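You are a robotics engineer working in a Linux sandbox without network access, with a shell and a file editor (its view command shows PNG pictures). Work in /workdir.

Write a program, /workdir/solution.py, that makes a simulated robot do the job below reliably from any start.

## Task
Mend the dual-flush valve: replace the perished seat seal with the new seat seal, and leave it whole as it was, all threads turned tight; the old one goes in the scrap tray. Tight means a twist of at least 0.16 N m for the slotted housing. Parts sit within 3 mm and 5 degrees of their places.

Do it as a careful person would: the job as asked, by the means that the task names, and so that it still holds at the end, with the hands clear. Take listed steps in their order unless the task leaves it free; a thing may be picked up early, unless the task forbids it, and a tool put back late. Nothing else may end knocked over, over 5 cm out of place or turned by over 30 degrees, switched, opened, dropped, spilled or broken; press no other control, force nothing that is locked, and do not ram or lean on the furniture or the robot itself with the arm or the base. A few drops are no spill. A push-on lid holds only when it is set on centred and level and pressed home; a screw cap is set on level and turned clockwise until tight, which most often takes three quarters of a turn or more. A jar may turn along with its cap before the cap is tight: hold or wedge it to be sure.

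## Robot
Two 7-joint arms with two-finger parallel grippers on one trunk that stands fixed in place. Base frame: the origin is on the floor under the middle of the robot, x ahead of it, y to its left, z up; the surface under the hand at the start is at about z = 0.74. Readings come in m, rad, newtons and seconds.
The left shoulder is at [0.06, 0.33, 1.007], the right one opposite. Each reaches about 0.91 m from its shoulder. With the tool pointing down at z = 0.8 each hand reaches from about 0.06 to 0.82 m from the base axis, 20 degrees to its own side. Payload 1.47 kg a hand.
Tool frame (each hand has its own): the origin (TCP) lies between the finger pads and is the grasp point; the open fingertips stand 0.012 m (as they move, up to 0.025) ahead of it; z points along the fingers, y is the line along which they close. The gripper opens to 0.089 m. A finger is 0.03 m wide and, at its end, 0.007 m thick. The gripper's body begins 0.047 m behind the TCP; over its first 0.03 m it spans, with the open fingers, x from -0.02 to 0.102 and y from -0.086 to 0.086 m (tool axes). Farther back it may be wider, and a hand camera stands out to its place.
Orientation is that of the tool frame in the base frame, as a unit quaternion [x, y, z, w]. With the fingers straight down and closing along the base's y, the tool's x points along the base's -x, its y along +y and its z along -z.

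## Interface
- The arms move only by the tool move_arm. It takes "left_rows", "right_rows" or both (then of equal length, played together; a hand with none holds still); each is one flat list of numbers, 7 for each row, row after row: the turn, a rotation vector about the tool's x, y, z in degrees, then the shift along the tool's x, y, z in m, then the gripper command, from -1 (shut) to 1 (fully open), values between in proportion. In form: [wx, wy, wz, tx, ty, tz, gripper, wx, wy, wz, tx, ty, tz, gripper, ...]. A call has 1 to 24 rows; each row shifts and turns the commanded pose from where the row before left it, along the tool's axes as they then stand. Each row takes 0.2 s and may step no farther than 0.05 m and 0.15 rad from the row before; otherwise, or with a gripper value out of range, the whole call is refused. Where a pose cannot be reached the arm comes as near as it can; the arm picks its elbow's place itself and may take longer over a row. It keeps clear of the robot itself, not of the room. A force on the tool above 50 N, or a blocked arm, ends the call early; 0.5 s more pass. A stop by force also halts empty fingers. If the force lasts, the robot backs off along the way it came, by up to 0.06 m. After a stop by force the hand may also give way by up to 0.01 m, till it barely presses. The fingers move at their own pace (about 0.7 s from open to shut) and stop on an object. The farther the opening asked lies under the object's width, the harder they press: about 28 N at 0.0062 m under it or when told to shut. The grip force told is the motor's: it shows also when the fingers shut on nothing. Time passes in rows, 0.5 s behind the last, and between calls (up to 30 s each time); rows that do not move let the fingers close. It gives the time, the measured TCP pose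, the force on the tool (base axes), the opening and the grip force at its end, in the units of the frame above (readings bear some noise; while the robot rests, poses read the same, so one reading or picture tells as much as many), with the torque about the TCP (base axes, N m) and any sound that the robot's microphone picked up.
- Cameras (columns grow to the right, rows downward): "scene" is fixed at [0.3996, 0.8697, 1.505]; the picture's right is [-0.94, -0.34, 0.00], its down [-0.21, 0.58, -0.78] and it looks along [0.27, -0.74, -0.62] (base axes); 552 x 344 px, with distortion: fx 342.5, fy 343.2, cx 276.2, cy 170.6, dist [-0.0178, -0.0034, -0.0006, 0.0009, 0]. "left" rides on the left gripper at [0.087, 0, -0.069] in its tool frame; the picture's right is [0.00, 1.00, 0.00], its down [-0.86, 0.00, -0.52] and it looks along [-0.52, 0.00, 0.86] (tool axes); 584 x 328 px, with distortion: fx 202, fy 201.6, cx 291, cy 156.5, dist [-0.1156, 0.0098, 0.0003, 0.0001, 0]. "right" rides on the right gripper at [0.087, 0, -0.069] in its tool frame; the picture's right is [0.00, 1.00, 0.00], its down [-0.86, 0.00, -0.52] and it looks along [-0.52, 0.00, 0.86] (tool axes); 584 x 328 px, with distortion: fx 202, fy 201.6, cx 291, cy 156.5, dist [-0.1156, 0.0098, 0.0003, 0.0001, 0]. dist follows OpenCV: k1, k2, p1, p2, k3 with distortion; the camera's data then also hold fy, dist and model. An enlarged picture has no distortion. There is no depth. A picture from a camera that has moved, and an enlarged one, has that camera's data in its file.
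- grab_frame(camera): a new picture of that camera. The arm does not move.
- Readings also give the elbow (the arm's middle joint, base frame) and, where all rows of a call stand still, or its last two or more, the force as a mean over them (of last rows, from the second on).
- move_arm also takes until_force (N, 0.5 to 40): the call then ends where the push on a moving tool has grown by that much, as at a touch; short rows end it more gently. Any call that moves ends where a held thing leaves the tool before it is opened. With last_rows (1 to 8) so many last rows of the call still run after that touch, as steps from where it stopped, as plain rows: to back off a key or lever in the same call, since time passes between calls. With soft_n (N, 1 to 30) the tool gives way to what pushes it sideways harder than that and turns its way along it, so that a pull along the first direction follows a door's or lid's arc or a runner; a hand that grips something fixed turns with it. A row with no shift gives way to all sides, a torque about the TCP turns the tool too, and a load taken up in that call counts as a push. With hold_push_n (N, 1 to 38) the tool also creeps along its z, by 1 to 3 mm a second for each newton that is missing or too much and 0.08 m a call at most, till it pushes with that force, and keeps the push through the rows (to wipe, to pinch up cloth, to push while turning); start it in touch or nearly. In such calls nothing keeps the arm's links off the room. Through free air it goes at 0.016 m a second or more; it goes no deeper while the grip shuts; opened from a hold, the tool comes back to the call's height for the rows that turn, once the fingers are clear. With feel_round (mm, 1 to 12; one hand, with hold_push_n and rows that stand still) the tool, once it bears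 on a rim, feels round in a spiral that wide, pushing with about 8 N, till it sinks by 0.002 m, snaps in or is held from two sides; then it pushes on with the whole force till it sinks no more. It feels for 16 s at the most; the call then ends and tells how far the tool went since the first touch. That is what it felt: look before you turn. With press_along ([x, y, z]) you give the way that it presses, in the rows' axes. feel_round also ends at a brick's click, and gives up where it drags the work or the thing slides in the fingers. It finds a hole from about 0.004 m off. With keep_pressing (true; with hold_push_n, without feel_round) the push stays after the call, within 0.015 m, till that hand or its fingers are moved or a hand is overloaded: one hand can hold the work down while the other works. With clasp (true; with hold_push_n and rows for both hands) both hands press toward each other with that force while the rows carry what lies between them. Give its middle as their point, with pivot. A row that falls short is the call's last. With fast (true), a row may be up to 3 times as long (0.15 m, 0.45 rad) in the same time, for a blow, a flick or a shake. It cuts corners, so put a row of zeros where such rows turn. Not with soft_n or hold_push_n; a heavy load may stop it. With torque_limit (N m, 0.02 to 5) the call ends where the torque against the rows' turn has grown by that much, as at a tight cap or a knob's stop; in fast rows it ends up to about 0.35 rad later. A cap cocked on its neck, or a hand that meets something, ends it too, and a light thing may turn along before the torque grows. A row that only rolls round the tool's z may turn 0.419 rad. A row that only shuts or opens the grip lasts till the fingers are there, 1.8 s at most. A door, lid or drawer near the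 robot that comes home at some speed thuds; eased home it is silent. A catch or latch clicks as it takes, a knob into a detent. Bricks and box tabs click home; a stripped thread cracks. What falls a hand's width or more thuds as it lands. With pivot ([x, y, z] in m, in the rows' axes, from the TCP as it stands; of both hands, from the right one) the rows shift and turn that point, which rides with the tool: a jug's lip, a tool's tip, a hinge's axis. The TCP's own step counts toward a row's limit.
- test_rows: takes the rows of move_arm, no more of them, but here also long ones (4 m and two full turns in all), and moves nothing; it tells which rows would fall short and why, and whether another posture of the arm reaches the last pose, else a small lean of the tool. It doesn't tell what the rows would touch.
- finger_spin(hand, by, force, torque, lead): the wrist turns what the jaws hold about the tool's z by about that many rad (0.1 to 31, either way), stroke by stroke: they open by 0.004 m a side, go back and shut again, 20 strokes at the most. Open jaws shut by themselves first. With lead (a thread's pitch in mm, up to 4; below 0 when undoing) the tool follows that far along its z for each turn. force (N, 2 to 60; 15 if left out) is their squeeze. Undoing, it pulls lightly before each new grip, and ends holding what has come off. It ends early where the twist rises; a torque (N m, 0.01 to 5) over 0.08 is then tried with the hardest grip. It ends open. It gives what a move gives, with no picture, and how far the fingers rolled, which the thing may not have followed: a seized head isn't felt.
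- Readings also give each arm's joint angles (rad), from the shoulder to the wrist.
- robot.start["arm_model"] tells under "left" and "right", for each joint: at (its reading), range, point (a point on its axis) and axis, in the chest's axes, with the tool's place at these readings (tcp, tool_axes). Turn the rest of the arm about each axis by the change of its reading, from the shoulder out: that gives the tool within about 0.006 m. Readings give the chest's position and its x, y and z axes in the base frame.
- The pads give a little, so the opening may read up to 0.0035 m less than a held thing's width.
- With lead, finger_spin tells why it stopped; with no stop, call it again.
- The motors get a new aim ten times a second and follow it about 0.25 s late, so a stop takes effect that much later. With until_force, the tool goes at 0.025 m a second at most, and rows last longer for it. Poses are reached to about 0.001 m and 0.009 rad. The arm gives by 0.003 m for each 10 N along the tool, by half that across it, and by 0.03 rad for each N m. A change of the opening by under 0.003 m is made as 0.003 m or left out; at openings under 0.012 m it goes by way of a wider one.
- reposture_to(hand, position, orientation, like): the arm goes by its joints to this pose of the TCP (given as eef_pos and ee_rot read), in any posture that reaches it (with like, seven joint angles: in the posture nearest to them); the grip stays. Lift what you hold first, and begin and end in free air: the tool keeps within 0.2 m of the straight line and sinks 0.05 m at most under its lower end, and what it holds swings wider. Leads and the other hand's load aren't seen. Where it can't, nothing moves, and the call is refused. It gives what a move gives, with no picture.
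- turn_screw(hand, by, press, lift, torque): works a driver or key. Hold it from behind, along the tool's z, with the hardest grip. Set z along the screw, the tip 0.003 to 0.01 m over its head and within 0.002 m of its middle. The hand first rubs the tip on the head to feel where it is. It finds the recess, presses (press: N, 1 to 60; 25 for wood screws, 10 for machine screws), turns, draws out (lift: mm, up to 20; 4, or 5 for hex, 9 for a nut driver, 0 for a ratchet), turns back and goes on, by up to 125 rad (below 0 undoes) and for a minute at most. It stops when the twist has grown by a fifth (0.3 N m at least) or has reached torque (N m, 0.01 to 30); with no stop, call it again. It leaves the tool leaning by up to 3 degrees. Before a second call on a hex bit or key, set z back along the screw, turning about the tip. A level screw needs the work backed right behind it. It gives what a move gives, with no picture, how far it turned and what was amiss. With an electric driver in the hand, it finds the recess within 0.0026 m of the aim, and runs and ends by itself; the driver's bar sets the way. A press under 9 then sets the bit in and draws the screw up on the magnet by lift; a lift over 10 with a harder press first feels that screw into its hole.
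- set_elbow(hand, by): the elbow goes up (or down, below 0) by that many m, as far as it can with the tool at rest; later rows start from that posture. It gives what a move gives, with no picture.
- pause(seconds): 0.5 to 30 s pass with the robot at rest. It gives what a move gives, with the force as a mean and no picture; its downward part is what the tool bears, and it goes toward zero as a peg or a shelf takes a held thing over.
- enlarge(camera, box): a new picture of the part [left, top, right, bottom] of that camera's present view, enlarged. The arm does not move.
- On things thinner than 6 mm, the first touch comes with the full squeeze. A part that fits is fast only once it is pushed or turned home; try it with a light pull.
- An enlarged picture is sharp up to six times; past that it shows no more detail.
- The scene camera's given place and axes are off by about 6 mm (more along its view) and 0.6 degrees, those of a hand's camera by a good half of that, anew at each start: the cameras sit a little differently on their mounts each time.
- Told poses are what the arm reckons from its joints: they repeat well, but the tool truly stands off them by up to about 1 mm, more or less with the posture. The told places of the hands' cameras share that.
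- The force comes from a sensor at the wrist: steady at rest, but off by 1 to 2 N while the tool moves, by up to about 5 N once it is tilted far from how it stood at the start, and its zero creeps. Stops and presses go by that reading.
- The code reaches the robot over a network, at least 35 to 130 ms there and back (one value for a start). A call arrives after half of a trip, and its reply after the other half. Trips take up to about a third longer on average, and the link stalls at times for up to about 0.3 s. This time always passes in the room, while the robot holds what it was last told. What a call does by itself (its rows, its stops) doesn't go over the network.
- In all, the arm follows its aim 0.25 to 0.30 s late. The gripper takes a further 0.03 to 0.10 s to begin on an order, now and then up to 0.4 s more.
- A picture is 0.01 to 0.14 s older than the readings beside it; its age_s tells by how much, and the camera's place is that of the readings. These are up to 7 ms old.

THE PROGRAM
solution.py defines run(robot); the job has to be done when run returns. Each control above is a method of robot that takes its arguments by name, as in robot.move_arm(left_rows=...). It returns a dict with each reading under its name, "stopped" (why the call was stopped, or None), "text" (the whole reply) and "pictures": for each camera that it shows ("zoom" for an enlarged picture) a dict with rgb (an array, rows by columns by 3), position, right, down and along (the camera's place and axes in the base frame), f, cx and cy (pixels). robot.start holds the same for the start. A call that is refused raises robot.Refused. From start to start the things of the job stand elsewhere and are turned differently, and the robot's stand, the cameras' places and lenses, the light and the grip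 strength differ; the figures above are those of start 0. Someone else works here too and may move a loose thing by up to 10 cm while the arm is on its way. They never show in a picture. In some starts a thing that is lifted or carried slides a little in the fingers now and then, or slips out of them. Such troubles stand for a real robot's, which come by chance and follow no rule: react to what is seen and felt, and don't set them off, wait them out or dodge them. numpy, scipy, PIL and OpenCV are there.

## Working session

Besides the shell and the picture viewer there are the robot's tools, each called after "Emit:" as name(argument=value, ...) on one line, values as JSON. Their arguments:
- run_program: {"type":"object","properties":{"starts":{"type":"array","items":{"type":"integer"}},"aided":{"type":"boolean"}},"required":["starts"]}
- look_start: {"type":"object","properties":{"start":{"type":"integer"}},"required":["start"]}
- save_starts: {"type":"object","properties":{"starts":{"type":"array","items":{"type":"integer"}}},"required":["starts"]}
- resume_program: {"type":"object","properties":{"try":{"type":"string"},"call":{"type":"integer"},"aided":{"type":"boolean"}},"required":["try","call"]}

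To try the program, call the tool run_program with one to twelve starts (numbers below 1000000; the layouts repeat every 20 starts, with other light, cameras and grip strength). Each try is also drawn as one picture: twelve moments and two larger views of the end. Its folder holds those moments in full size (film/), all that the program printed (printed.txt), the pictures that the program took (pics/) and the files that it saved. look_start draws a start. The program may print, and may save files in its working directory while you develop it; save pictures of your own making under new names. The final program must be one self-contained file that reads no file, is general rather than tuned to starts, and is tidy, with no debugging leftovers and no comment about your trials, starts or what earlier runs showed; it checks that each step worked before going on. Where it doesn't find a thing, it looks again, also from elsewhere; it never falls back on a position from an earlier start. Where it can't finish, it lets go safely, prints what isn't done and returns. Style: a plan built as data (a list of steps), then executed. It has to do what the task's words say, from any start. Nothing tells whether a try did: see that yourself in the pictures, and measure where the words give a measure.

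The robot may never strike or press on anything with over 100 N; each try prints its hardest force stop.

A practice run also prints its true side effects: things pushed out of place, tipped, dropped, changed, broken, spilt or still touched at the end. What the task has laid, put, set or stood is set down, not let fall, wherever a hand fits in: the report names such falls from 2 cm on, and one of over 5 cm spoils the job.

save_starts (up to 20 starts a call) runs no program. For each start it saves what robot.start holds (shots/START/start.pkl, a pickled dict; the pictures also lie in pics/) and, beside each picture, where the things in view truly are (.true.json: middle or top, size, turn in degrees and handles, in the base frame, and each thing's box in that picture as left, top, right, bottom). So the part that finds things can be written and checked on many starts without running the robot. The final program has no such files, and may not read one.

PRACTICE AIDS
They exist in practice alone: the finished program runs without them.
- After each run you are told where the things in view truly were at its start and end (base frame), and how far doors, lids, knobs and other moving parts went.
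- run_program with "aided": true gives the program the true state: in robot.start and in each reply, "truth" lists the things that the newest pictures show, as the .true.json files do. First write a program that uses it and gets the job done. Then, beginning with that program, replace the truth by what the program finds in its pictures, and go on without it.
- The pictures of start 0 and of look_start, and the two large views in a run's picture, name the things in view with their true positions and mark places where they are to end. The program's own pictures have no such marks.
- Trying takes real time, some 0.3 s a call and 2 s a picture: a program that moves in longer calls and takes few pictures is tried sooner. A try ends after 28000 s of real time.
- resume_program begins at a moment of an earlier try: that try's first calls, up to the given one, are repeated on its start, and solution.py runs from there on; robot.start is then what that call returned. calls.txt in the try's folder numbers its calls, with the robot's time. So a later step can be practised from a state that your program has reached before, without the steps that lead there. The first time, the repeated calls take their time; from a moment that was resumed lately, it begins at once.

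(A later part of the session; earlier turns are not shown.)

```bash
cd /workdir; sed -n 420,840p dev/p2.py
```

```text
    def overlook(self, point, radius=None):
        self.hover(point)
        return self.arm.look(point if radius else None, radius)

    def lookouts(self, around):
        """Views down on one point after the other, until the whole bench has been seen."""
        points = lattice((0.26, 0.74, 0.24), (-0.6, 0.6, 0.3), (self.table, self.table, 1))
        points = points[np.argsort(apart(points, around))]
        for arm in sorted(self.arms, key=lambda arm: arm is not self.arm)[:1 if self.held else 2]:
            for point in points[np.abs(apart(points, arm.shoulder) - 0.6) < 0.26]:
                self.use(arm)
                if self.hover(point):
                    yield arm.look()

    # -------- keeping clear

    def floor(self, points):
        """The height of what things rest on at these places."""
        if not self.plate:
            return self.table
        return self.table + np.max([PLATE * (self.plate.beside(points) < 0),
                                    TRAY_FLOOR * (Block(self.tray, 0.0, 0.0, 0.06).beside(points) < 0),
                                    BOARD * (apart(points, self.board.base) < 0.045)], 0)

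    def was_bare(self, points):
        """Whether one of the first views showed the bare table at these places."""
        spots = [(view, view.project(at_height(points, self.table))) for view in self.first_views]
        return np.any([view.shows(uv) & (sample(view.tint("table"), uv) > 0.5) for view, uv in spots], 0)

    def blocks(self, but, floor=0.0):
        """What stands higher than a floor: the valve with its stand and clamps, the tray, the board, other parts."""
        tube, stand = Fix(self.tube), self.plate.place.axes
        blocks = [self.plate, Block(tube, 0.039, self.table + 0.066), Block(tube, 0.012, self.tube[2]),
                  *(Block(Fix(self.tube + y * stand[:, 1], stand), 0.0, self.table + 0.073, 0.008) for y in CLAMPS),
                  *(Block(tube, part.shape.radius, self.tube[2] + part.seat + part.shape.height) for part in self.on_tube),
                  Block(self.tray, 0.004, self.table + 0.036, 0.063, hollow=True),
                  Block(self.board, 0.083, self.table + BOARD), Block(self.board, 0.02, self.table + PEDESTAL)]
        for part, fix in self.lying.items():
            if part is not but:
                middle, length = part.shape.middle(fix), part.shape.height * math.sin(math.radians(fix.tilt))
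                top = middle[2] + part.shape.sole(-fix.axis)
                blocks.append(Block(Fix(middle), math.hypot(part.shape.radius, length / 2), top))
        return [block for block in blocks if block.top > floor + 0.003]

    def room(self, part, positions, axes, floor):
        """The room that the hand has round a part in each of these poses, both open and shut on it."""
        blocks = self.blocks(part, floor)
        return np.min([clearance(self.arm.balls(gap, positions, axes), blocks) for gap in (part.opening, part.width)], 0)

    def choose(self, part, positions, axes, costs, room):
        """Go above the best of these poses round a part, by room, reach and their own costs; gives its number."""
        cramp = np.where(room < -0.012, np.inf, 10 * np.maximum(0.002 - room, 0) - np.minimum(room, 0.02))
        loaded = self.above(positions) + (0.0 if self.held else max(part.pinch, 0.0)) * UP
        costs = costs + cramp + self.arm.effort(loaded, axes)
        for _ in range(16):
            repeats = sum(np.sum(axes * spent, (1, 2)) > 2.94 for spent in self.spent)
            best = int(np.argmin(costs + 0.02 * repeats))
            if costs[best] == np.inf:
                break
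            self.spent.append(axes[best])
            if self.arrive(positions[best], axes[best]):
                return best
            costs[best] = np.inf
        self.balked = self.arm
        raise Mishap(f"the hand can't get at the place of the {part.name}")

    def free_spots(self, part):
        """Bare places on the table, and their costs: least for those near the valve that are in the way of nothing."""
        arm, blocks = self.arm, self.blocks(part)
        spots = at_height(self.tube, self.table) + lattice((-0.32, -0.08, 0.02), (-0.46, 0.46, 0.02), (0, 0, 1))
        spots = spots[np.abs(apart(spots, arm.shoulder) - 0.6) < 0.14]
        spots = spots[self.was_bare(spots[:, None] + lattice(*[(-0.06, 0.06, 0.02)] * 2, (0, 0, 1))).mean(-1) > 0.9]
        if not len(spots):
            raise Mishap("no bare place on the table is to be seen")

        def hand_at(part, bases, back=0.0):
            axes = arm.facing(bases, LEAN)
            grasp = pinch_place(part, Fix(np.zeros(3)), tool_axes(0, LEAN), -1.0) - [back, 0, 0]
            return arm.balls(part.opening, bases + axes @ (grasp @ tool_axes(0, LEAN)), axes)

        seat = self.tube + OLD_SEAL.seat * UP
        visits = np.concatenate([hand_at(other, fix.base) for other, fix in self.lying.items() if other is not part]
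                                + [hand_at(OLD_SEAL, self.tray.base)]
                                + [hand_at(OLD_SEAL, seat, back) for back in (0.0, 0.06)])
        beside = apart(spots[:, None], visits[:, :3]) - part.shape.radius
        rooms = np.array([clearance(hand_at(part, spots), blocks),
                          np.min(np.maximum(beside, visits[:, 2] - self.table - part.shape.height) - visits[:, 3], -1),
                          np.min([block.beside(spots) for block in blocks], 0) - part.shape.radius - 0.035])
        wanted = 0.08 if part is HOUSING else 0.04
        cramp = 4 * np.maximum(wanted - rooms, 0) + 40 * np.maximum(0.015 - rooms, 0)
        ways = spots[:, None] + np.linspace(0, 0.6, 7)[:, None] * (self.tube - spots)[:, None]
        over_tray = np.maximum(0.16 - apart(ways, self.tray.base).min(-1), 0)
        takers = self.arms if part is OLD_SEAL else [self.main]
        stretch = sum(np.maximum(np.abs(apart(spots, taker.shoulder) - 0.6) - 0.14, 0) for taker in takers)
        return spots, apart(spots, self.tube) + cramp.sum(0) + 20 * stretch + 4 * over_tray

    # -------- finding things

    def bench_grid(self, z, around=None, radius=0.14, step=0.003):
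        if around is None:
            return lattice((0.15, 0.95, 0.004), (-0.85, 0.85, 0.004), (z, z, 1))
        return at_height(around, z) + lattice((-radius, radius, step), (-radius, radius, step), (0, 0, 1))

    def footings(self, part, *region):
        """Places in a region of the bench on which a part may rest."""
        grid = self.bench_grid(self.table, *region)
        grid = at_height(grid, self.floor(grid))
        if self.tube is not None:
            grid = grid[apart(grid, self.tube) > 0.04]
        return np.concatenate([grid, at_height(grid, self.table + PEDESTAL)]) if part is NEW_SEAL else grid

    def spot_valve(self, view):
        """The tube's top, from a blue cap with a yellow collar under it; None if the view has none."""
        tops = self.bench_grid(self.table + TUBE_HEIGHT)
        collars = tops + (COLLAR.seat + 0.01) * UP + COLLAR.shape.radius * unit((view.eye - tops) * [1, 1, 0])
        yellow = cv2.dilate(view.tint(COLLAR.colour), np.ones((5, 5)))
        tops = tops[sample(yellow, view.project(collars)) > 0.5]
        found = len(tops) and match(view, CAP.shape, CAP.colour, tops + CAP.seat * UP, slack=0.004)
        return found.base - CAP.seat * UP if found and found.quality > 0.55 else None

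    def spot_plate(self, view):
        """The stand's plate, turned so that the bare table shows beyond its edges and not within them."""
        place, bare = at_height(self.tube, self.table + PLATE), view.tint("table")
        edge = lattice((1, 1, 1), (-0.9, 0.9, 0.1), (0, 0, 1))
        edges = np.concatenate(edge @ turned(np.arange(0, 360, 90)))

        def contrast(axes):
            outer, inner = (sample(bare, view.project(place + half * edges @ axes.T)) for half in (0.093, 0.075))
            return np.mean(outer - inner)

        return Block(Fix(place, max(turned(np.arange(-44, 46, 2)), key=contrast)), 0.002, place[2], 0.08)

    def spot_tray(self, view, around=None):
        """Where the scrap tray stands; None if the view doesn't show it whole."""
        found = match(view, TRAY, "red", self.bench_grid(self.table, around, 0.16, 0.006), slack=0.02)
        points = self.bench_grid(self.table + TRAY.height / 2, found.base, 0.13, 0.002)
        red = (sample(view.tint("red"), view.project(points)) > 0.5).astype(np.uint8).reshape(131, 131)
        count, labels = cv2.connectedComponents(cv2.morphologyEx(red, cv2.MORPH_CLOSE, np.ones((3, 3))))
        if found.quality < 0.6 or count < 2:
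            return None
        tray = points[labels.ravel() == 1 + np.bincount(labels.ravel())[1:].argmax(), :2]
        middle, sides, yaw = cv2.minAreaRect((tray * 1000).astype(np.float32))
        return Fix(np.append(np.divide(middle, 1000), self.table), turned(yaw)) if 105 < min(sides) < 175 else None

    def spot_part(self, view, part, around=None, ruled_out=()):
        """Where a part lies on the bench, roughly; None if the view doesn't show it."""
        footings = self.footings(part, around)
        if self.tube is not None:       # the clutter round the work has patches of every colour
            on_fittings = apart(footings[:, None], [self.tube, self.tray.base, self.board.base]).min(-1) < 0.12
            footings = footings[self.was_bare(footings) | on_fittings]
        for place in ruled_out:
            footings = footings[apart(footings, place) > 0.025]
        for other, fix in self.lying.items():
            if other is not part:
                footings = footings[apart(footings, other.shape.middle(fix)) > other.shape.radius]
        if not len(footings):
            return None
        found = guesses(view, part, footings, part.ends, 0.003)
        if found[0].quality < 0.85:
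            found += guesses(view, part, footings, part.tilted([90], 20), 0.003)
        return best_of(found, 0.5)

    def examine(self, part, rough):
        """Make out from above how a part lies, its quality telling for edges and colour both; None if it doesn't."""
        arm, middle, size = self.arm, part.shape.middle(rough), max(part.shape.radius, part.shape.height / 2)
        ahead, aside, _ = (middle - arm.position) @ level_axes(arm.axes)
        if not -0.1 < ahead < 0.3 or abs(aside) > 0.15:
            self.hover(middle)
        view, footings = arm.look(middle, 0.02 + 1.3 * size), self.footings(part, middle, 0.01 + 0.3 * size, 0.002)
        found = make_out(view, part, footings, self.lying[part])
        if not found:
            return None
        tint = guess_at(view, part, part.shape.footing(found)[None], found.axes, 0.002).quality
        likeness = found.quality * (0.4 + 0.5 * tint if part is RING else tint)     # steel has no colour of its own
        slant = unit(view.eye - middle) @ found.axis
        if part.one_way and abs(slant) < 0.3:       # seen side on, its ends look alike
            self.hover(middle + math.copysign(0.2, slant * arm.axes[:, 1] @ found.axis) * arm.axes[:, 1])
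            view = arm.look(middle, 0.02 + 1.3 * size)
            either = best_pose(view, part.bored, [found, part.flipped(found)], [], self.lying[part])
            found = either if either.quality > 0.6 else found
        return Fix(found.base, found.axes, likeness)

    def sightings(self, part, last):
        """Whatever looks like a part, first round its last place and then all over the bench."""
        ruled_out = []
        for number, view in enumerate(self.views_from([self.overlook(last, 0.14)], last)):
            for _ in range(3):
                rough = self.spot_part(view, part, None if number else last, ruled_out)
                if not rough:
                    break
                ruled_out.append(part.shape.middle(rough))
                found = self.examine(part, rough)
                if found or not part.grey:      # its colour alone is a hint, as where it leans or is half hidden
                    yield found or Fix(rough.base, rough.axes, 0.25 * rough.quality)

    def first_seen(self, spot, views, what):
        for view in views:
            found = spot(view)
            if found is not None:
                return found
        raise Mishap(f"the {what} is nowhere to be seen")

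    def views_from(self, first_views, around):
        yield from first_views
        yield from self.lookouts(around)

    def find_tray(self):
        views = self.views_from([self.overlook(self.tray.base)], self.tray.base)
        self.tray = self.first_seen(self.spot_tray, views, "scrap tray")

    def find_lying(self, part, goal):
        """Search until something is surely the part, or else take the likeliest thing on the bench for it."""
        last, best, best_trust = part.shape.footing(self.lying[part]), None, 0.4
        self.use_best_for(last, goal)
        self.arm.opening = FULL_GAP
        for found in self.sightings(part, last):
            middle = part.shape.middle(found)
            misses = sum(apart(middle, place) < 0.04 for place in self.misses)
            if part.grey and clearance(np.append(middle, 0.003)[None], self.blocks(part, self.table + BOARD)) < 0:
                continue        # it would lie within something else
            trust = found.quality + 0.3 * (apart(middle, last) < 0.12) + 0.25 * self.was_bare(middle) - 0.2 * misses
            if trust > best_trust:
                best, best_trust = found, trust
            if trust > 0.82:
                break
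        if not best:
            self.misses = []
            raise Mishap(f"the {part.name} is nowhere to be seen")
        self.lying[part] = best

    def measure(self, part, rough):
        """Where exactly a part lies that is close before the hand; None if it isn't there."""
        middle = part.shape.middle(rough)
        view = self.arm.look(middle, 0.028 + 0.6 * part.shape.height)
        ends = part.ends if part is DISC or not rough.on_end else [np.eye(3)]
        footings = self.footings(part, middle, 0.016, 0.002)
        poses = guesses(view, part, footings, [rough.axes @ end for end in ends], 0.002)
        shape = part.shape if rough.on_end else part.bored
        found = best_pose(view, shape, [] if part.leans(rough) else poses, poses, rough)
        return found if found.quality > 0.5 else make_out(view, part, footings, rough)

    def measure_on_tube(self, part):
        """Where a part sits on the tube, seen from the hand's place before it; None if it isn't there."""
        seat, frame, span = self.tube + part.seat * UP, level_axes(self.arm.axes), part.shape.height + 0.008
        view = self.arm.look(seat + span / 2 * UP, 0.03 + span / 2)
        grid = seat + lattice((0, 0, 1), (-0.002, 0.002, 0.001), (-0.003, 0.008, 0.001)) @ frame.T
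        guess = match(view, part.shape, None if part.grey else part.colour, grid, frame, 0.0015)
        centred = Fix(at_height(seat, guess.base[2]), frame)
        found = best_fit(view, part.shape, guess, [0.001, 0.0015, 0.003], [3, 3, 0], centred)
        return found if guess.quality > 0.4 and found.quality > 0.5 else None

    def gauge(self):
        """Measure how the held part has slid and tipped in the fingers; gives the picture if that could be seen."""
        arm, part, expected = self.arm, self.held, self.held_fix()
        view = arm.look(expected.base + (part.shape.height / 2 - 0.008) * UP, 0.028 + 0.45 * part.shape.height)
        shape = Squashed(part.shape, min(arm.gap / part.width, 1.0)) if part.rubber else part.shape
        play = ([0.001, 0.0004, 0.006], [4, 5, 0]) if part.rubber else ([0.0018, 0.0004, 0.006], [0.5, 5, 0])
        pivot, best = arm.position + 0.015 * arm.axes[:, 2], Fix(expected.base)
        for tip in (0, -8, 8, -16, 16):
            turn = spin(math.radians(tip) * arm.axes[:, 1])
            prior = Fix(pivot + turn @ (expected.base - pivot), turn @ expected.axes)
            grid = prior.base + lattice((0, 0, 1), (0, 0, 1), (-0.016, 0.010, 0.0005))
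            guess = match(view, shape, None if part.grey else part.colour, grid, prior.axes, 0.0012)
            found = best_fit(view, shape, guess, *play, prior)
            if guess.quality > 0.25 and found.quality > best.quality + (0.1 if tip else 0.0):
                best = found
            if best.quality > 0.7:
                break
        if not self.holding():
            raise Mishap(f"the {part.name} has left the fingers")
        if best.quality < 0.35:
            return None
        self.hold = Fix(arm.axes.T @ (best.base - arm.position), arm.axes.T @ best.axes, best.quality)
        return view

    # -------- taking and leaving parts

    def holding(self):
        return self.arm.pressing and (self.held.rubber or abs(self.arm.gap - self.held_width) < 0.0025)

    def held_fix(self):
        return Fix(self.arm.position + self.arm.axes @ self.hold.base, self.arm.axes @ self.hold.axes)

    def close_on(self, part, fix):
        """Shut the fingers on a part, which centres it and lines it up between them."""
        arm, was_on_tube = self.arm, self.on_tube.pop(part, None) is not None
        axis, middle = fix.axis @ arm.axes, (part.shape.middle(fix) - arm.position) @ arm.axes * [1, 0, 1]
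        kept, side = ([0, 1, 0], [1, 0, 0]) if abs(axis[1]) > 0.7 else ([1, 0, 1], [0, 1, 0])
        axis = unit(axis * kept)
        self.hold = Fix(middle - part.shape.height / 2 * axis, np.column_stack([np.cross(side, axis), side, axis]))
        arm.set_opening(part.grip)
        self.held, self.held_width = part, arm.gap
        widths = [part.width] if was_on_tube else [part.width, 2 * part.shape.radius, part.shape.height]
        yields = part.rubber and not was_on_tube
        if not (arm.pressing and (yields or any(-0.003 < arm.gap - width < 0.0012 for width in widths))):
            self.lying[part] = Fix(at_height(fix.base, self.table))
            self.misses.append(fix.base)
            self.let_go()
            raise Mishap(f"the fingers missed the {part.name}")
        self.lying.pop(part, None)
        self.spent, self.misses, self.balked, self.picks = [], [], None, 0

    def let_go(self, opening=None):
        self.arm.set_opening(opening or self.held.opening)
        self.held = None

    def stand_before_valve(self, part, level):
        """Bring the open hand to a little before where it would pinch a part on the tube; gives that place."""
        arm = self.arm
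        axes = arm.facing(self.tube, LEAN)
        position = pinch_place(part, Fix(self.tube + level * UP), axes)
        before = position - 0.06 * level_axes(axes)[:, 0]
        arm.opening = part.opening
        if apart(arm.position, before) > 0.01 or np.trace(axes.T @ arm.axes) < 2.99:
            self.travel(before, axes)
        self.descend(before)
        return position

    def pull_off(self, part):
        """Pinch a part on the tube and lift it over the tube's top."""
        arm, level = self.arm, self.on_tube[part]
        arm.creep(self.stand_before_valve(part, level))
        self.close_on(part, Fix(self.tube + level * UP))
        if arm.feel(0.014 * UP, 25 if part is CAP else 14, 0.004):
            self.let_go()
            self.on_tube[part] = level
            arm.shift(-0.06 * arm.ahead, 0.015)
            if part is HOUSING:
                self.screwed = 120
                self.unscrew()
            raise Mishap(f"the {part.name} doesn't come off")
        if part.rubber:     # it goes soft as it leaves the tube, and would drop back if that took long
            arm.shift(0.249 * UP, SWIFT)
        else:
            arm.shift((self.tube[2] + 0.018 - self.held_fix().base[2]) * UP, 0.012)
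        self.gauge()
        if self.held_fix().base[2] < self.tube[2] + 0.008:
            arm.shift(0.012 * UP, 0.012)

    def grasps(self, part, fix):
        """Ways to pinch a lying part: the cost, the tool's axes, and the part's pose with its future top up."""
        poses, found = [fix], []
        if not (part.one_way or fix.on_end):
            poses.append(part.flipped(fix))
        along = math.degrees(math.atan2(fix.axis[1], fix.axis[0])) + np.arange(0, 360, 15)
        for lean in LEANS:
            for axes in self.arm.facing(fix.base, lean, SWINGS) if fix.on_end else tool_axes(along, lean):
                askew = abs(axes[:, 1] @ fix.axis)
                if askew < 0.3 or askew > 0.99 and part.shape.height < 0.06 and not part.rubber:
                    for pose in poses:
                        cost = 0.03 * askew + 0.0008 * landing(part, axes.T @ pose.axis)[1]
                        found.append((cost + (0.0 if lean == LEAN and pose.tilt < 16 else 0.05), axes, pose))
        return found

    def pinch_floor(self, part, fix):
        """How low the fingertips may go beside a lying part. They stay over whatever props a rubber one up."""
        if part.rubber and 2 < fix.tilt < 178:
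            return max(part.shape.middle(fix)[2] - 0.006, self.table)
        footing = part.shape.footing(fix)
        return min(footing[2], max(self.floor(footing), self.table + 0.005))

    def coax(self, part):
        """If a part lies in a tight place, draw it a little way out by a corner of the shut fingers; True if so."""
        arm, fix = self.arm, self.lying[part]
        footing = part.shape.footing(fix)
        top = part.shape.middle(fix) + part.shape.sole(-fix.axis) * UP
        blocks, ways = self.blocks(part, footing[2]), 0.02 * turned(np.arange(0, 360, 15))[:, 0]
        ease = np.min([block.beside(top + np.vstack([ways, 0 * UP])) for block in blocks], 0)
        if not 0.002 < ease[-1] < min(part.shape.radius + 0.012, ease.max() - 0.003):
            return False
        way = ways[ease.argmax()]
        all_axes = np.concatenate([arm.facing(top, lean, SWINGS) for lean in (LEAN, 30)])
        positions = top - all_axes @ [PAD, 0, fingertips(0.0)]
        room = np.min([clearance(arm.balls(0.0, positions + step, all_axes), blocks) for step in (0, way)], 0)
        arm.opening = 0.0
        try:
            self.descend(positions[self.choose(part, positions, all_axes, np.zeros(len(room)), room)] + 0.015 * UP)
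        except Mishap:
            return False
        arm.feel((footing[2] - top[2] - 0.013) * UP, 2.5, SLOW)
        arm.feel(way, 10, SLOW)
        arm.creep(arm.position + 0.03 * UP)
        self.lying[part] = Fix(fix.base + way, fix.axes)
        return True

    def pick_up(self, part):
        """Pinch a part that lies on the bench and lift it; True if it is held upright in the usual way."""
        arm, footing = self.arm, part.shape.footing(self.lying[part])
        floor = self.pinch_floor(part, self.lying[part])
        costs, all_axes, poses = zip(*self.grasps(part, self.lying[part]))
        positions = np.array([pinch_place(part, pose, axes, floor) for pose, axes in zip(poses, all_axes)])
        room = self.room(part, positions, np.array(all_axes), footing[2])
        arm.opening = part.opening
        self.picks += 1
        best = self.choose(part, positions, np.array(all_axes), np.where(room < -0.002 * self.picks, np.inf, costs), room)
        axes, pose = all_axes[best], poses[best]
        away = standoff(part, pose, axes)
        self.descend(positions[best] + away)
        found = self.measure(part, pose) or self.picks > 1 and best_of([pose], 0.6)     # a wall may hide it from here
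        if not found:
            self.misses.append(footing)
            self.lying[part] = Fix(footing)
            raise Mishap(f"the {part.name} isn't where it seemed to be")
        if abs(found.axis @ pose.axis) < 0.7:
            self.lying[part] = found
            raise Mishap(f"the {part.name} doesn't lie as it seemed to")
        position = pinch_place(part, found, axes, self.pinch_floor(part, found))
        arm.creep(position + min(away[2], arm.position[2] - position[2]) * UP)
        arm.creep(position + 0.005 * UP, 4)
        if arm.feel(position - arm.position, 3, SLOW):
            arm.shift(0.001 * UP)
        self.close_on(part, found)
        arm.shift((0.049 if part.rubber else 0.03) * UP, SWIFT if part.rubber else 0.006)
        if part.rubber and arm.gap > 0.7 * part.grip + 0.3 * part.width:    # alone, it would squash farther
            arm.feel(position - arm.position, 4)
            self.lying[part] = found
            self.let_go()
            raise Mishap(f"the fingers have caught more than the {part.name}")
        usual = found.tilt < 16 and np.allclose(axes[2], tool_axes(0, LEAN)[2])
        if usual:
            self.gauge()
```

```bash
cd /workdir; sed -n 840,1240p dev/p2.py
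```

```text
            self.gauge()
        return usual

    def take(self, part, goal):
        """End with a part held in the usual way by an arm that reaches the goal, righting it or handing it on first."""
        for _ in range(6):
            if self.held:
                usual = False
            elif part in self.on_tube:
                self.use_best_for(self.tube, goal)
                self.pull_off(part)
                usual = True
            else:
                self.find_lying(part, goal)
                self.use_best_for(self.lying[part].base, goal)
                if self.picks and self.coax(part):
                    self.find_lying(part, goal)
                    self.use_best_for(self.lying[part].base, goal)
                usual = self.pick_up(part)
            if usual and self.arm.strain(goal) < REACH:
                return
            self.set_down()
        raise Mishap(f"the {part.name} won't stand upright")

    def lay(self, places, costs, lean, opening):
        """Bring the held part down on the best of these places until it rests, let go and draw back."""
        arm, part, level = self.arm, self.held, tool_axes(0, lean)
        footing = part.shape.footing(Fix(level @ self.hold.base, level @ self.hold.axes))
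        footing[2] = min(footing[2], lowest_corner(level, arm.gap))
        swings = np.tile(SWINGS, len(places))
        places, costs = np.repeat(places, len(SWINGS), 0), np.repeat(costs, len(SWINGS))
        all_axes = arm.facing(places, lean, swings)
        positions = places - all_axes @ (footing @ level)
        # A part laid on its side is best taken again if its top doesn't point away from the arm.
        costs = costs + 0.05 * np.maximum(np.sum((all_axes @ self.hold.axis) * arm.towards(places), -1) - 0.2, 0)
        room = self.room(part, positions, all_axes, places[0, 2])
        position = positions[self.choose(part, positions, all_axes, costs, room)]
        self.descend(position + 0.018 * UP)
        for _ in range(3):
            arm.feel((position[2] - 0.008 - arm.position[2]) * UP, 2.5, SLOW)
            if arm.position[2] < position[2] + 0.005:
                break
        self.lying[part], self.spent = self.held_fix(), []
        self.let_go(opening)
        arm.creep(arm.position + standoff(part, self.lying[part], arm.axes))

    def set_down(self):
        """Put the held part on a free spot of the table, upright if the hand can turn it that far."""
        spots, costs = self.free_spots(self.held)
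        self.lay(spots, 0.1 * costs, landing(self.held, self.hold.axis)[0], self.held.opening)

    def slip_on(self):
        """Lower the held part over the tube to its seat and leave it there."""
        arm, part = self.arm, self.held
        axes = arm.facing(self.tube, LEAN)
        over = self.tube + 0.014 * UP - axes @ self.hold.base
        self.travel(over, axes)
        arm.creep(over)
        view, tube = self.gauge(), Fix(self.tube, level_axes(axes))
        if view is None or self.held_fix().tilt > (14 if part.rubber else 4):
            raise Mishap(f"the {part.name} doesn't sit right in the fingers")
        if part is not HOUSING:
            grid = self.tube + lattice((0, 0, 1), (-0.01, 0.01, 0.001), (-0.003, 0.003, 0.001)) @ tube.axes.T
            seen = fit(view, TUBE, match(view, TUBE, None, grid, tube.axes, 0.001), [0.001, 0.004, 0.002], prior=tube)
            tube = seen if seen.quality > 0.7 else tube
        if apart(tube.base, self.tube) > 0.004:
            raise Mishap("the valve has shifted")
        if part.shape.height > 0.03:    # a tall part has to be plumb
            arm.move((arm.position, spin(np.cross(self.held_fix().axis, UP)) @ arm.axes))
        unloaded = arm.read("contact_force")
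        self.find_mouth(tube.base)
        self.slide_down(tube.base[2] + part.seat, unloaded)
        if part is CAP:
            self.snap_on()
        else:
            arm.feel((tube.base[2] + part.seat - 0.005 - self.held_fix().base[2]) * UP, 10 if part.rubber else 5, 0.002)
        self.on_tube[part] = part.seat
        self.let_go()
        arm.shift(0.003 * UP)
        arm.shift(-0.06 * arm.ahead, 0.015)

    def find_mouth(self, top):
        """Ease the held part's bore over the tube's top, trying nearer and farther, which the camera judges worst."""
        arm, part = self.arm, self.held
        over = top + (0.003 - (part.shape.height - 0.004 if part is HOUSING else 0.0)) * UP
        for ahead in (0.0, 0.002, -0.002, 0.004, -0.004):
            for _ in range(2):
                arm.creep(arm.position + over + ahead * arm.ahead - self.held_fix().base, pace=SLOW)
            arm.feel(-0.008 * UP, 5, 0.001)
            if self.held_fix().base[2] < over[2] - 0.0055:
                return
        raise Mishap(f"the {part.name} doesn't go over the tube")

    def slide_down(self, seat, unloaded):
        """Lower the held part to this height, giving way to whatever pushes it sideways."""
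        arm, part, stalls = self.arm, self.held, 0
        snug = seat + (0.009 if part is CAP or part.rubber else 0.003)
        while arm.feel((snug - self.held_fix().base[2]) * UP, 5, 0.003) and self.held_fix().base[2] > snug:
            push = (arm.read("contact_force") - unloaded) * [1, 1, 0]
            stalls += 1
            if stalls > (1 if part.rubber else 10):
                raise Mishap(f"the {part.name} catches on its way down")
            arm.shift(0.0007 * push / max(np.linalg.norm(push), 0.5) + 0.0005 * UP)
            if stalls % 3 == 0:
                self.gauge()

    def snap_on(self):
        """Press the held cap home: it must be heard to snap, or else withstand a light pull."""
        arm = self.arm
        for force in (18, 25):
            arm.feel(-0.04 * UP, force, 0.002)
            if "snap" in arm.reading.get("heard", "") or arm.feel(0.008 * UP, 3, 0.001):
                return
        raise Mishap(f"the {CAP.name} doesn't snap on")

    # -------- the thread

    def straddle(self):
        """Put the open fingers round the housing from above; gives the height at which the palm meets the tube."""
        self.use(self.main)
        arm = self.arm
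        axes = arm.facing(self.tube, 0)
        ahead, entry = level_axes(axes)[:, 0], self.tube - 0.037 * UP
        arm.opening, self.wound = 0.079, 0.0
        if apart(arm.position, entry - 0.07 * ahead) > 0.03 or arm.twisted:
            self.travel(entry - 0.07 * ahead, arm.facing(self.tube, 30))
        arm.move((entry - 0.07 * ahead + 0.013 * UP, arm.facing(self.tube, 20)), (entry - 0.05 * ahead, axes))
        arm.creep(entry, 8)
        arm.opening = 0.072
        for _ in range(3):
            touched = arm.feel((self.tube[2] - 0.053 - arm.position[2]) * UP, 2.5, 0.002)
            if abs(arm.position[2] - (self.tube[2] - 0.046)) < 0.0035 and touched:
                return arm.position[2]
        raise Mishap("the palm doesn't find the tube's top")

    def wind(self, goal, pace=20, lead=0.0, **limit):
        """Roll the wrist to this angle (degrees, clockwise from above); True if the limit ended it."""
        before, turn = self.arm.axes, goal - self.wound
        try:
            return self.arm.roll(turn, pace, lead, **limit)
        finally:
            rolled = math.degrees(math.atan2(self.arm.axes[:, 0] @ before[:, 1], self.arm.axes[:, 0] @ before[:, 0]))
            self.wound += turn / 2 + (rolled - turn / 2 + 180) % 360 - 180

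    def turn_housing(self, goal, pace=20, **limit):
        """Wind the gripped housing along its thread; True if the limit ended it."""
        before = self.wound
        try:
            return self.wind(goal, pace, THREAD_PITCH, **limit)
        finally:
            self.screwed += self.wound - before

    def grip_housing(self, angle, height):
        arm = self.arm
        arm.shift((height - arm.position[2]) * UP)
        self.wind(angle)
        arm.shift(at_height(self.tube, height) - arm.position)
        arm.set_opening(0.0)
        if abs(arm.gap - HOUSING.width) > 0.003:
            raise Mishap("the fingers missed the housing")

    def unstraddle(self):
        arm = self.arm
        arm.set_opening(0.079)
        arm.shift((self.tube[2] - 0.037 - arm.position[2]) * UP)
        self.wind(0.0)
        back = arm.position - 0.07 * arm.ahead
        arm.move((back, arm.axes), (back - 0.01 * arm.ahead + 0.02 * UP, arm.facing(self.tube, LEAN)), pace=0.015)

    def stroke_ends(self):
        """The wrist angles between which it turns the housing: anticlockwise end first."""
        return (-STROKE, 0.0) if self.main.outward > 0 else (0.0, STROKE)

    def tightening_stroke(self, height):
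        """Turn the housing clockwise as far as one grip goes; True if it came tight."""
        arm, (low, high) = self.arm, self.stroke_ends()
        unloaded = arm.read("ft_torque")[2]
        self.grip_housing(low, height)
        if self.turn_housing(high, 12, torque_limit=0.1):
            for _ in range(16):
                if abs(arm.read("ft_torque")[2] - unloaded) > TIGHT:
                    return True
                self.wind(self.wound + 2.5)
        arm.set_opening(0.072)
        return False

    # -------- the plan's actions

    def survey(self):
        for arm in self.arms:
            self.rest(arm)
        middle = np.array([0.6, 0.0, self.table])
        tube = self.first_seen(self.spot_valve, self.views_from(self.first_views, middle), "valve")
        self.main = min(self.arms, key=lambda arm: apart(arm.shoulder, tube))
        self.use(self.main)
        bench = self.overlook(at_height(tube, self.table) - [0.17, 0, 0])
        views = self.first_views = [bench, *self.first_views]
        self.tray = self.first_seen(self.spot_tray, self.views_from(views, tube), "scrap tray")
        seal = best_of([self.spot_part(view, NEW_SEAL) for view in views], 0.65) or self.first_seen(
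            lambda view: best_of([self.spot_part(view, NEW_SEAL)], 0.65), self.lookouts(tube), NEW_SEAL.name)
        self.lying[NEW_SEAL] = self.board = Fix(NEW_SEAL.shape.footing(seal))
        self.use(self.main)
        axes = self.arm.facing(tube, LEAN)
        frame = level_axes(axes)
        for back, up, doubt in ((0.09, 0.075, 0.024), (0.045, 0.015, 0.006)):
            position = pinch_place(CAP, Fix(tube + CAP.seat * UP), axes) + frame @ [-back, 0, up]
            if up > 0.05:
                self.travel(position, axes)
            self.arm.move((position, axes), pace=0.02)
            view = self.arm.look(tube - 0.02 * UP, 0.04 + doubt)
            grid = tube + CAP.seat * UP + lattice(*[(-doubt, doubt, doubt / 8)] * 3) @ frame.T
            cap = match(view, CAP.shape, CAP.colour, grid, frame, 0.0015 + doubt / 24)
            found = best_fit(view, VALVE_HEAD, Fix(cap.base - CAP.seat * UP, frame), [0.02] * 3)
            if cap.quality < 0.6 or found.quality < 0.7:
                raise Mishap("the valve's head isn't where it seemed to be")
            tube = found.base
        self.tube, self.table = tube, tube[2] - TUBE_HEIGHT
        self.plate = self.spot_plate(bench)

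    def follow_valve(self):
        """Look down on the tube's mouth, and take note if the stand has shifted."""
        self.use(self.main)
        self.arm.opening = FULL_GAP
        position = self.above(self.tube - 0.02 * self.arm.towards(self.tube))
        if CAP not in self.on_tube and self.arrive(position, self.arm.facing(self.tube, 15)):
            view, grid = self.arm.look(self.tube, 0.045), self.bench_grid(self.tube[2], self.tube, 0.03, 0.001)
            found = fit(view, TUBE_MOUTH, match(view, TUBE_MOUTH, None, grid, slack=0.001), [0.003, 0.003, 0])
            if found.quality > 0.7 and apart(found.base, self.tube) > 0.0025:
                self.plate.place.base += found.base - self.tube
                self.tube = found.base

    def park(self, part):
        """Take a part off the valve and stand it on the table."""
        self.take(part, self.tube)
        self.set_down()
        found = self.measure(part, Fix(self.lying[part].base))
        if not (found and found.on_end):
            raise Mishap(f"the {part.name} doesn't stand where it was set down")
        self.lying[part] = found

    def unscrew(self):
        palm = self.straddle()
        low, high = self.stroke_ends()
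        while self.screwed > 12:
            self.grip_housing(high, palm + 0.002)
            self.turn_housing(high - min(self.screwed, 25), 4)
            self.turn_housing(max(low, self.wound - self.screwed))
            self.arm.set_opening(0.072)
        self.screwed = 0.0
        self.unstraddle()

    def scrap(self, part):
        """Lay a part in the scrap tray."""
        if part in self.lying and self.lies_in_tray(part):
            return
        self.take(part, self.tray.base + [0.03, 0, 0])      # the hand stands steeper there, which costs reach
        self.find_tray()
        place = self.tray.base + TRAY_FLOOR * UP - 0.012 * self.arm.towards(self.tray.base)
        self.lay(place[None], np.zeros(1), 32, part.width + 0.008)
        if not self.lies_in_tray(part):
            raise Mishap(f"the {part.name} isn't seen in the scrap tray")

    def lies_in_tray(self, part):
        self.use_best_for(self.tray.base)
        self.arm.opening = FULL_GAP
        self.find_tray()
        floor = self.tray.base + TRAY_FLOOR * UP + lattice(*[(-0.054, 0.054, 0.003)] * 2, (0, 0, 1)) @ self.tray.axes.T
        found = guesses(self.arm.look(self.tray.base, 0.1), part, floor, part.ends + part.tilted([90], 30), 0.003)[0]
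        if found.quality > 0.5:
            self.lying[part] = found
        return found.quality > 0.5

    def refit(self, part):
        """Put a part on the valve and see that it sits in its place."""
        self.take(part, self.tube)
        self.slip_on()
        if part is not HOUSING:
            self.check_seated(part)

    def check_seated(self, part):
        found = self.measure_on_tube(part)
        if not found:
            raise Mishap(f"the {part.name} isn't seen on the valve")
        level = found.base[2] - self.tube[2]
        rise, tilt = (0.0016, 4.2) if part.rubber else (0.0025, 5.0)
        if level > part.seat + rise or found.tilt > tilt:
            self.on_tube[part] = max(level, part.seat)
            raise Mishap(f"the {part.name} isn't down on its seat")

    def tighten(self):
        """Screw the housing on until the wrist feels it tight, and see that this took the whole thread."""
        palm = self.straddle()
        tight = any(self.tightening_stroke(palm + 0.004) for _ in range(6))
        self.unstraddle()
        if not tight:
            raise Mishap("the housing doesn't come tight")
        if self.screwed < THREAD_TURN - 180:
            self.screwed += 90
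            self.unscrew()
            raise Mishap("the housing binds before it is down")

    def stand_clear(self):
        """Take the hands clear, first lowering anything still held until it rests."""
        if self.held:
            self.arm.feel((self.table - self.arm.position[2]) * UP, 4)
            self.let_go()
        self.rise()
        self.rest(self.arm)

    # -------- after a mishap

    def give_up_hold(self):
        """Open the fingers, noting where their part is to be looked for: on the tube first, if it was near that."""
        part, base = self.held, self.held_fix().base
        if apart(base, self.tube) < 0.07 and base[2] > self.tube[2] + part.seat - 0.01:
            self.on_tube[part] = part.seat
        else:
            self.lying[part] = Fix(at_height(base, self.table))
        self.let_go()

    def regain(self):
        """End with the hand empty and up in the clear, having set down what it still held."""
        arm = self.arm
        arm.wait(1.5)
        if self.held and not self.holding():
            self.give_up_hold()
        if self.tube is not None and not self.held and apart(arm.position, self.tube) < 0.02 and arm.axes[2, 2] < -0.99:
            self.unstraddle()
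        elif arm.position[2] < self.safe_height() - 0.03 and arm.feel(0.02 * UP, 15) and self.held:
            if apart(self.held_fix().base, self.tube) < 0.01:
                self.give_up_hold()
        if not arm.reaches((self.above(arm.position) + 0.02 * UP, arm.axes)):
            arm.move((self.above(arm.position - 0.05 * arm.towards(arm.position)), arm.facing(arm.position, LEAN)))
        self.rise()
        if self.held:
            if abs(landing(self.held, self.hold.axis)[0] - LEAN) < 20 and self.held_fix().tilt < 20:
                self.gauge()
            self.set_down()
            self.rise()
        if self.tube is not None:
            self.follow_valve()


# ---------------------------------------------------------------- the plan

TRIES = 8
PLAN = [
    ("find the valve, the new seal and the scrap tray", Job.survey),
    ("take off the top cap", Job.park, CAP),
    ("take off the stop collar", Job.park, COLLAR),
    ("unscrew the housing", Job.unscrew),
    ("take off the housing", Job.park, HOUSING),
    ("take off the ballast ring", Job.park, RING),
    ("take off the float", Job.park, FLOAT),
    ("take off the lift disc", Job.park, DISC),
    ("lay the perished seal in the scrap tray", Job.scrap, OLD_SEAL),
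    ("see that the valve stands where it stood", Job.follow_valve),
    ("fit the new seal", Job.refit, NEW_SEAL),
    ("fit the lift disc", Job.refit, DISC),
    ("fit the float", Job.refit, FLOAT),
    ("fit the ballast ring", Job.refit, RING),
    ("fit the housing", Job.refit, HOUSING),
    ("screw the housing tight", Job.tighten),
    ("fit the stop collar", Job.refit, COLLAR),
    ("press on the top cap", Job.refit, CAP),
    ("take the hands clear", Job.stand_clear),
]


def attempt(job, title, action, *parts):
    """Carry out a step, trying again after a mishap; True if it was done."""
    for _ in range(TRIES):
        try:
            action(job, *parts)
            return True
        except (Mishap, job.robot.Refused) as mishap:
            print(f"Trouble while trying to {title}: {mishap}")
        for _ in range(TRIES):
            try:
                job.regain()
                break
            except (Mishap, job.robot.Refused) as mishap:
                print(f"Trouble while getting clear: {mishap}")
    return False


def run(robot):
    job = Job(robot)
    for number, step in enumerate(PLAN):
        if not attempt(job, *step):
            attempt(job, *PLAN[-1])
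            print("Not done: " + "; ".join(title for title, *_ in PLAN[number:-1]))
            return
    print("The valve is mended.")
```

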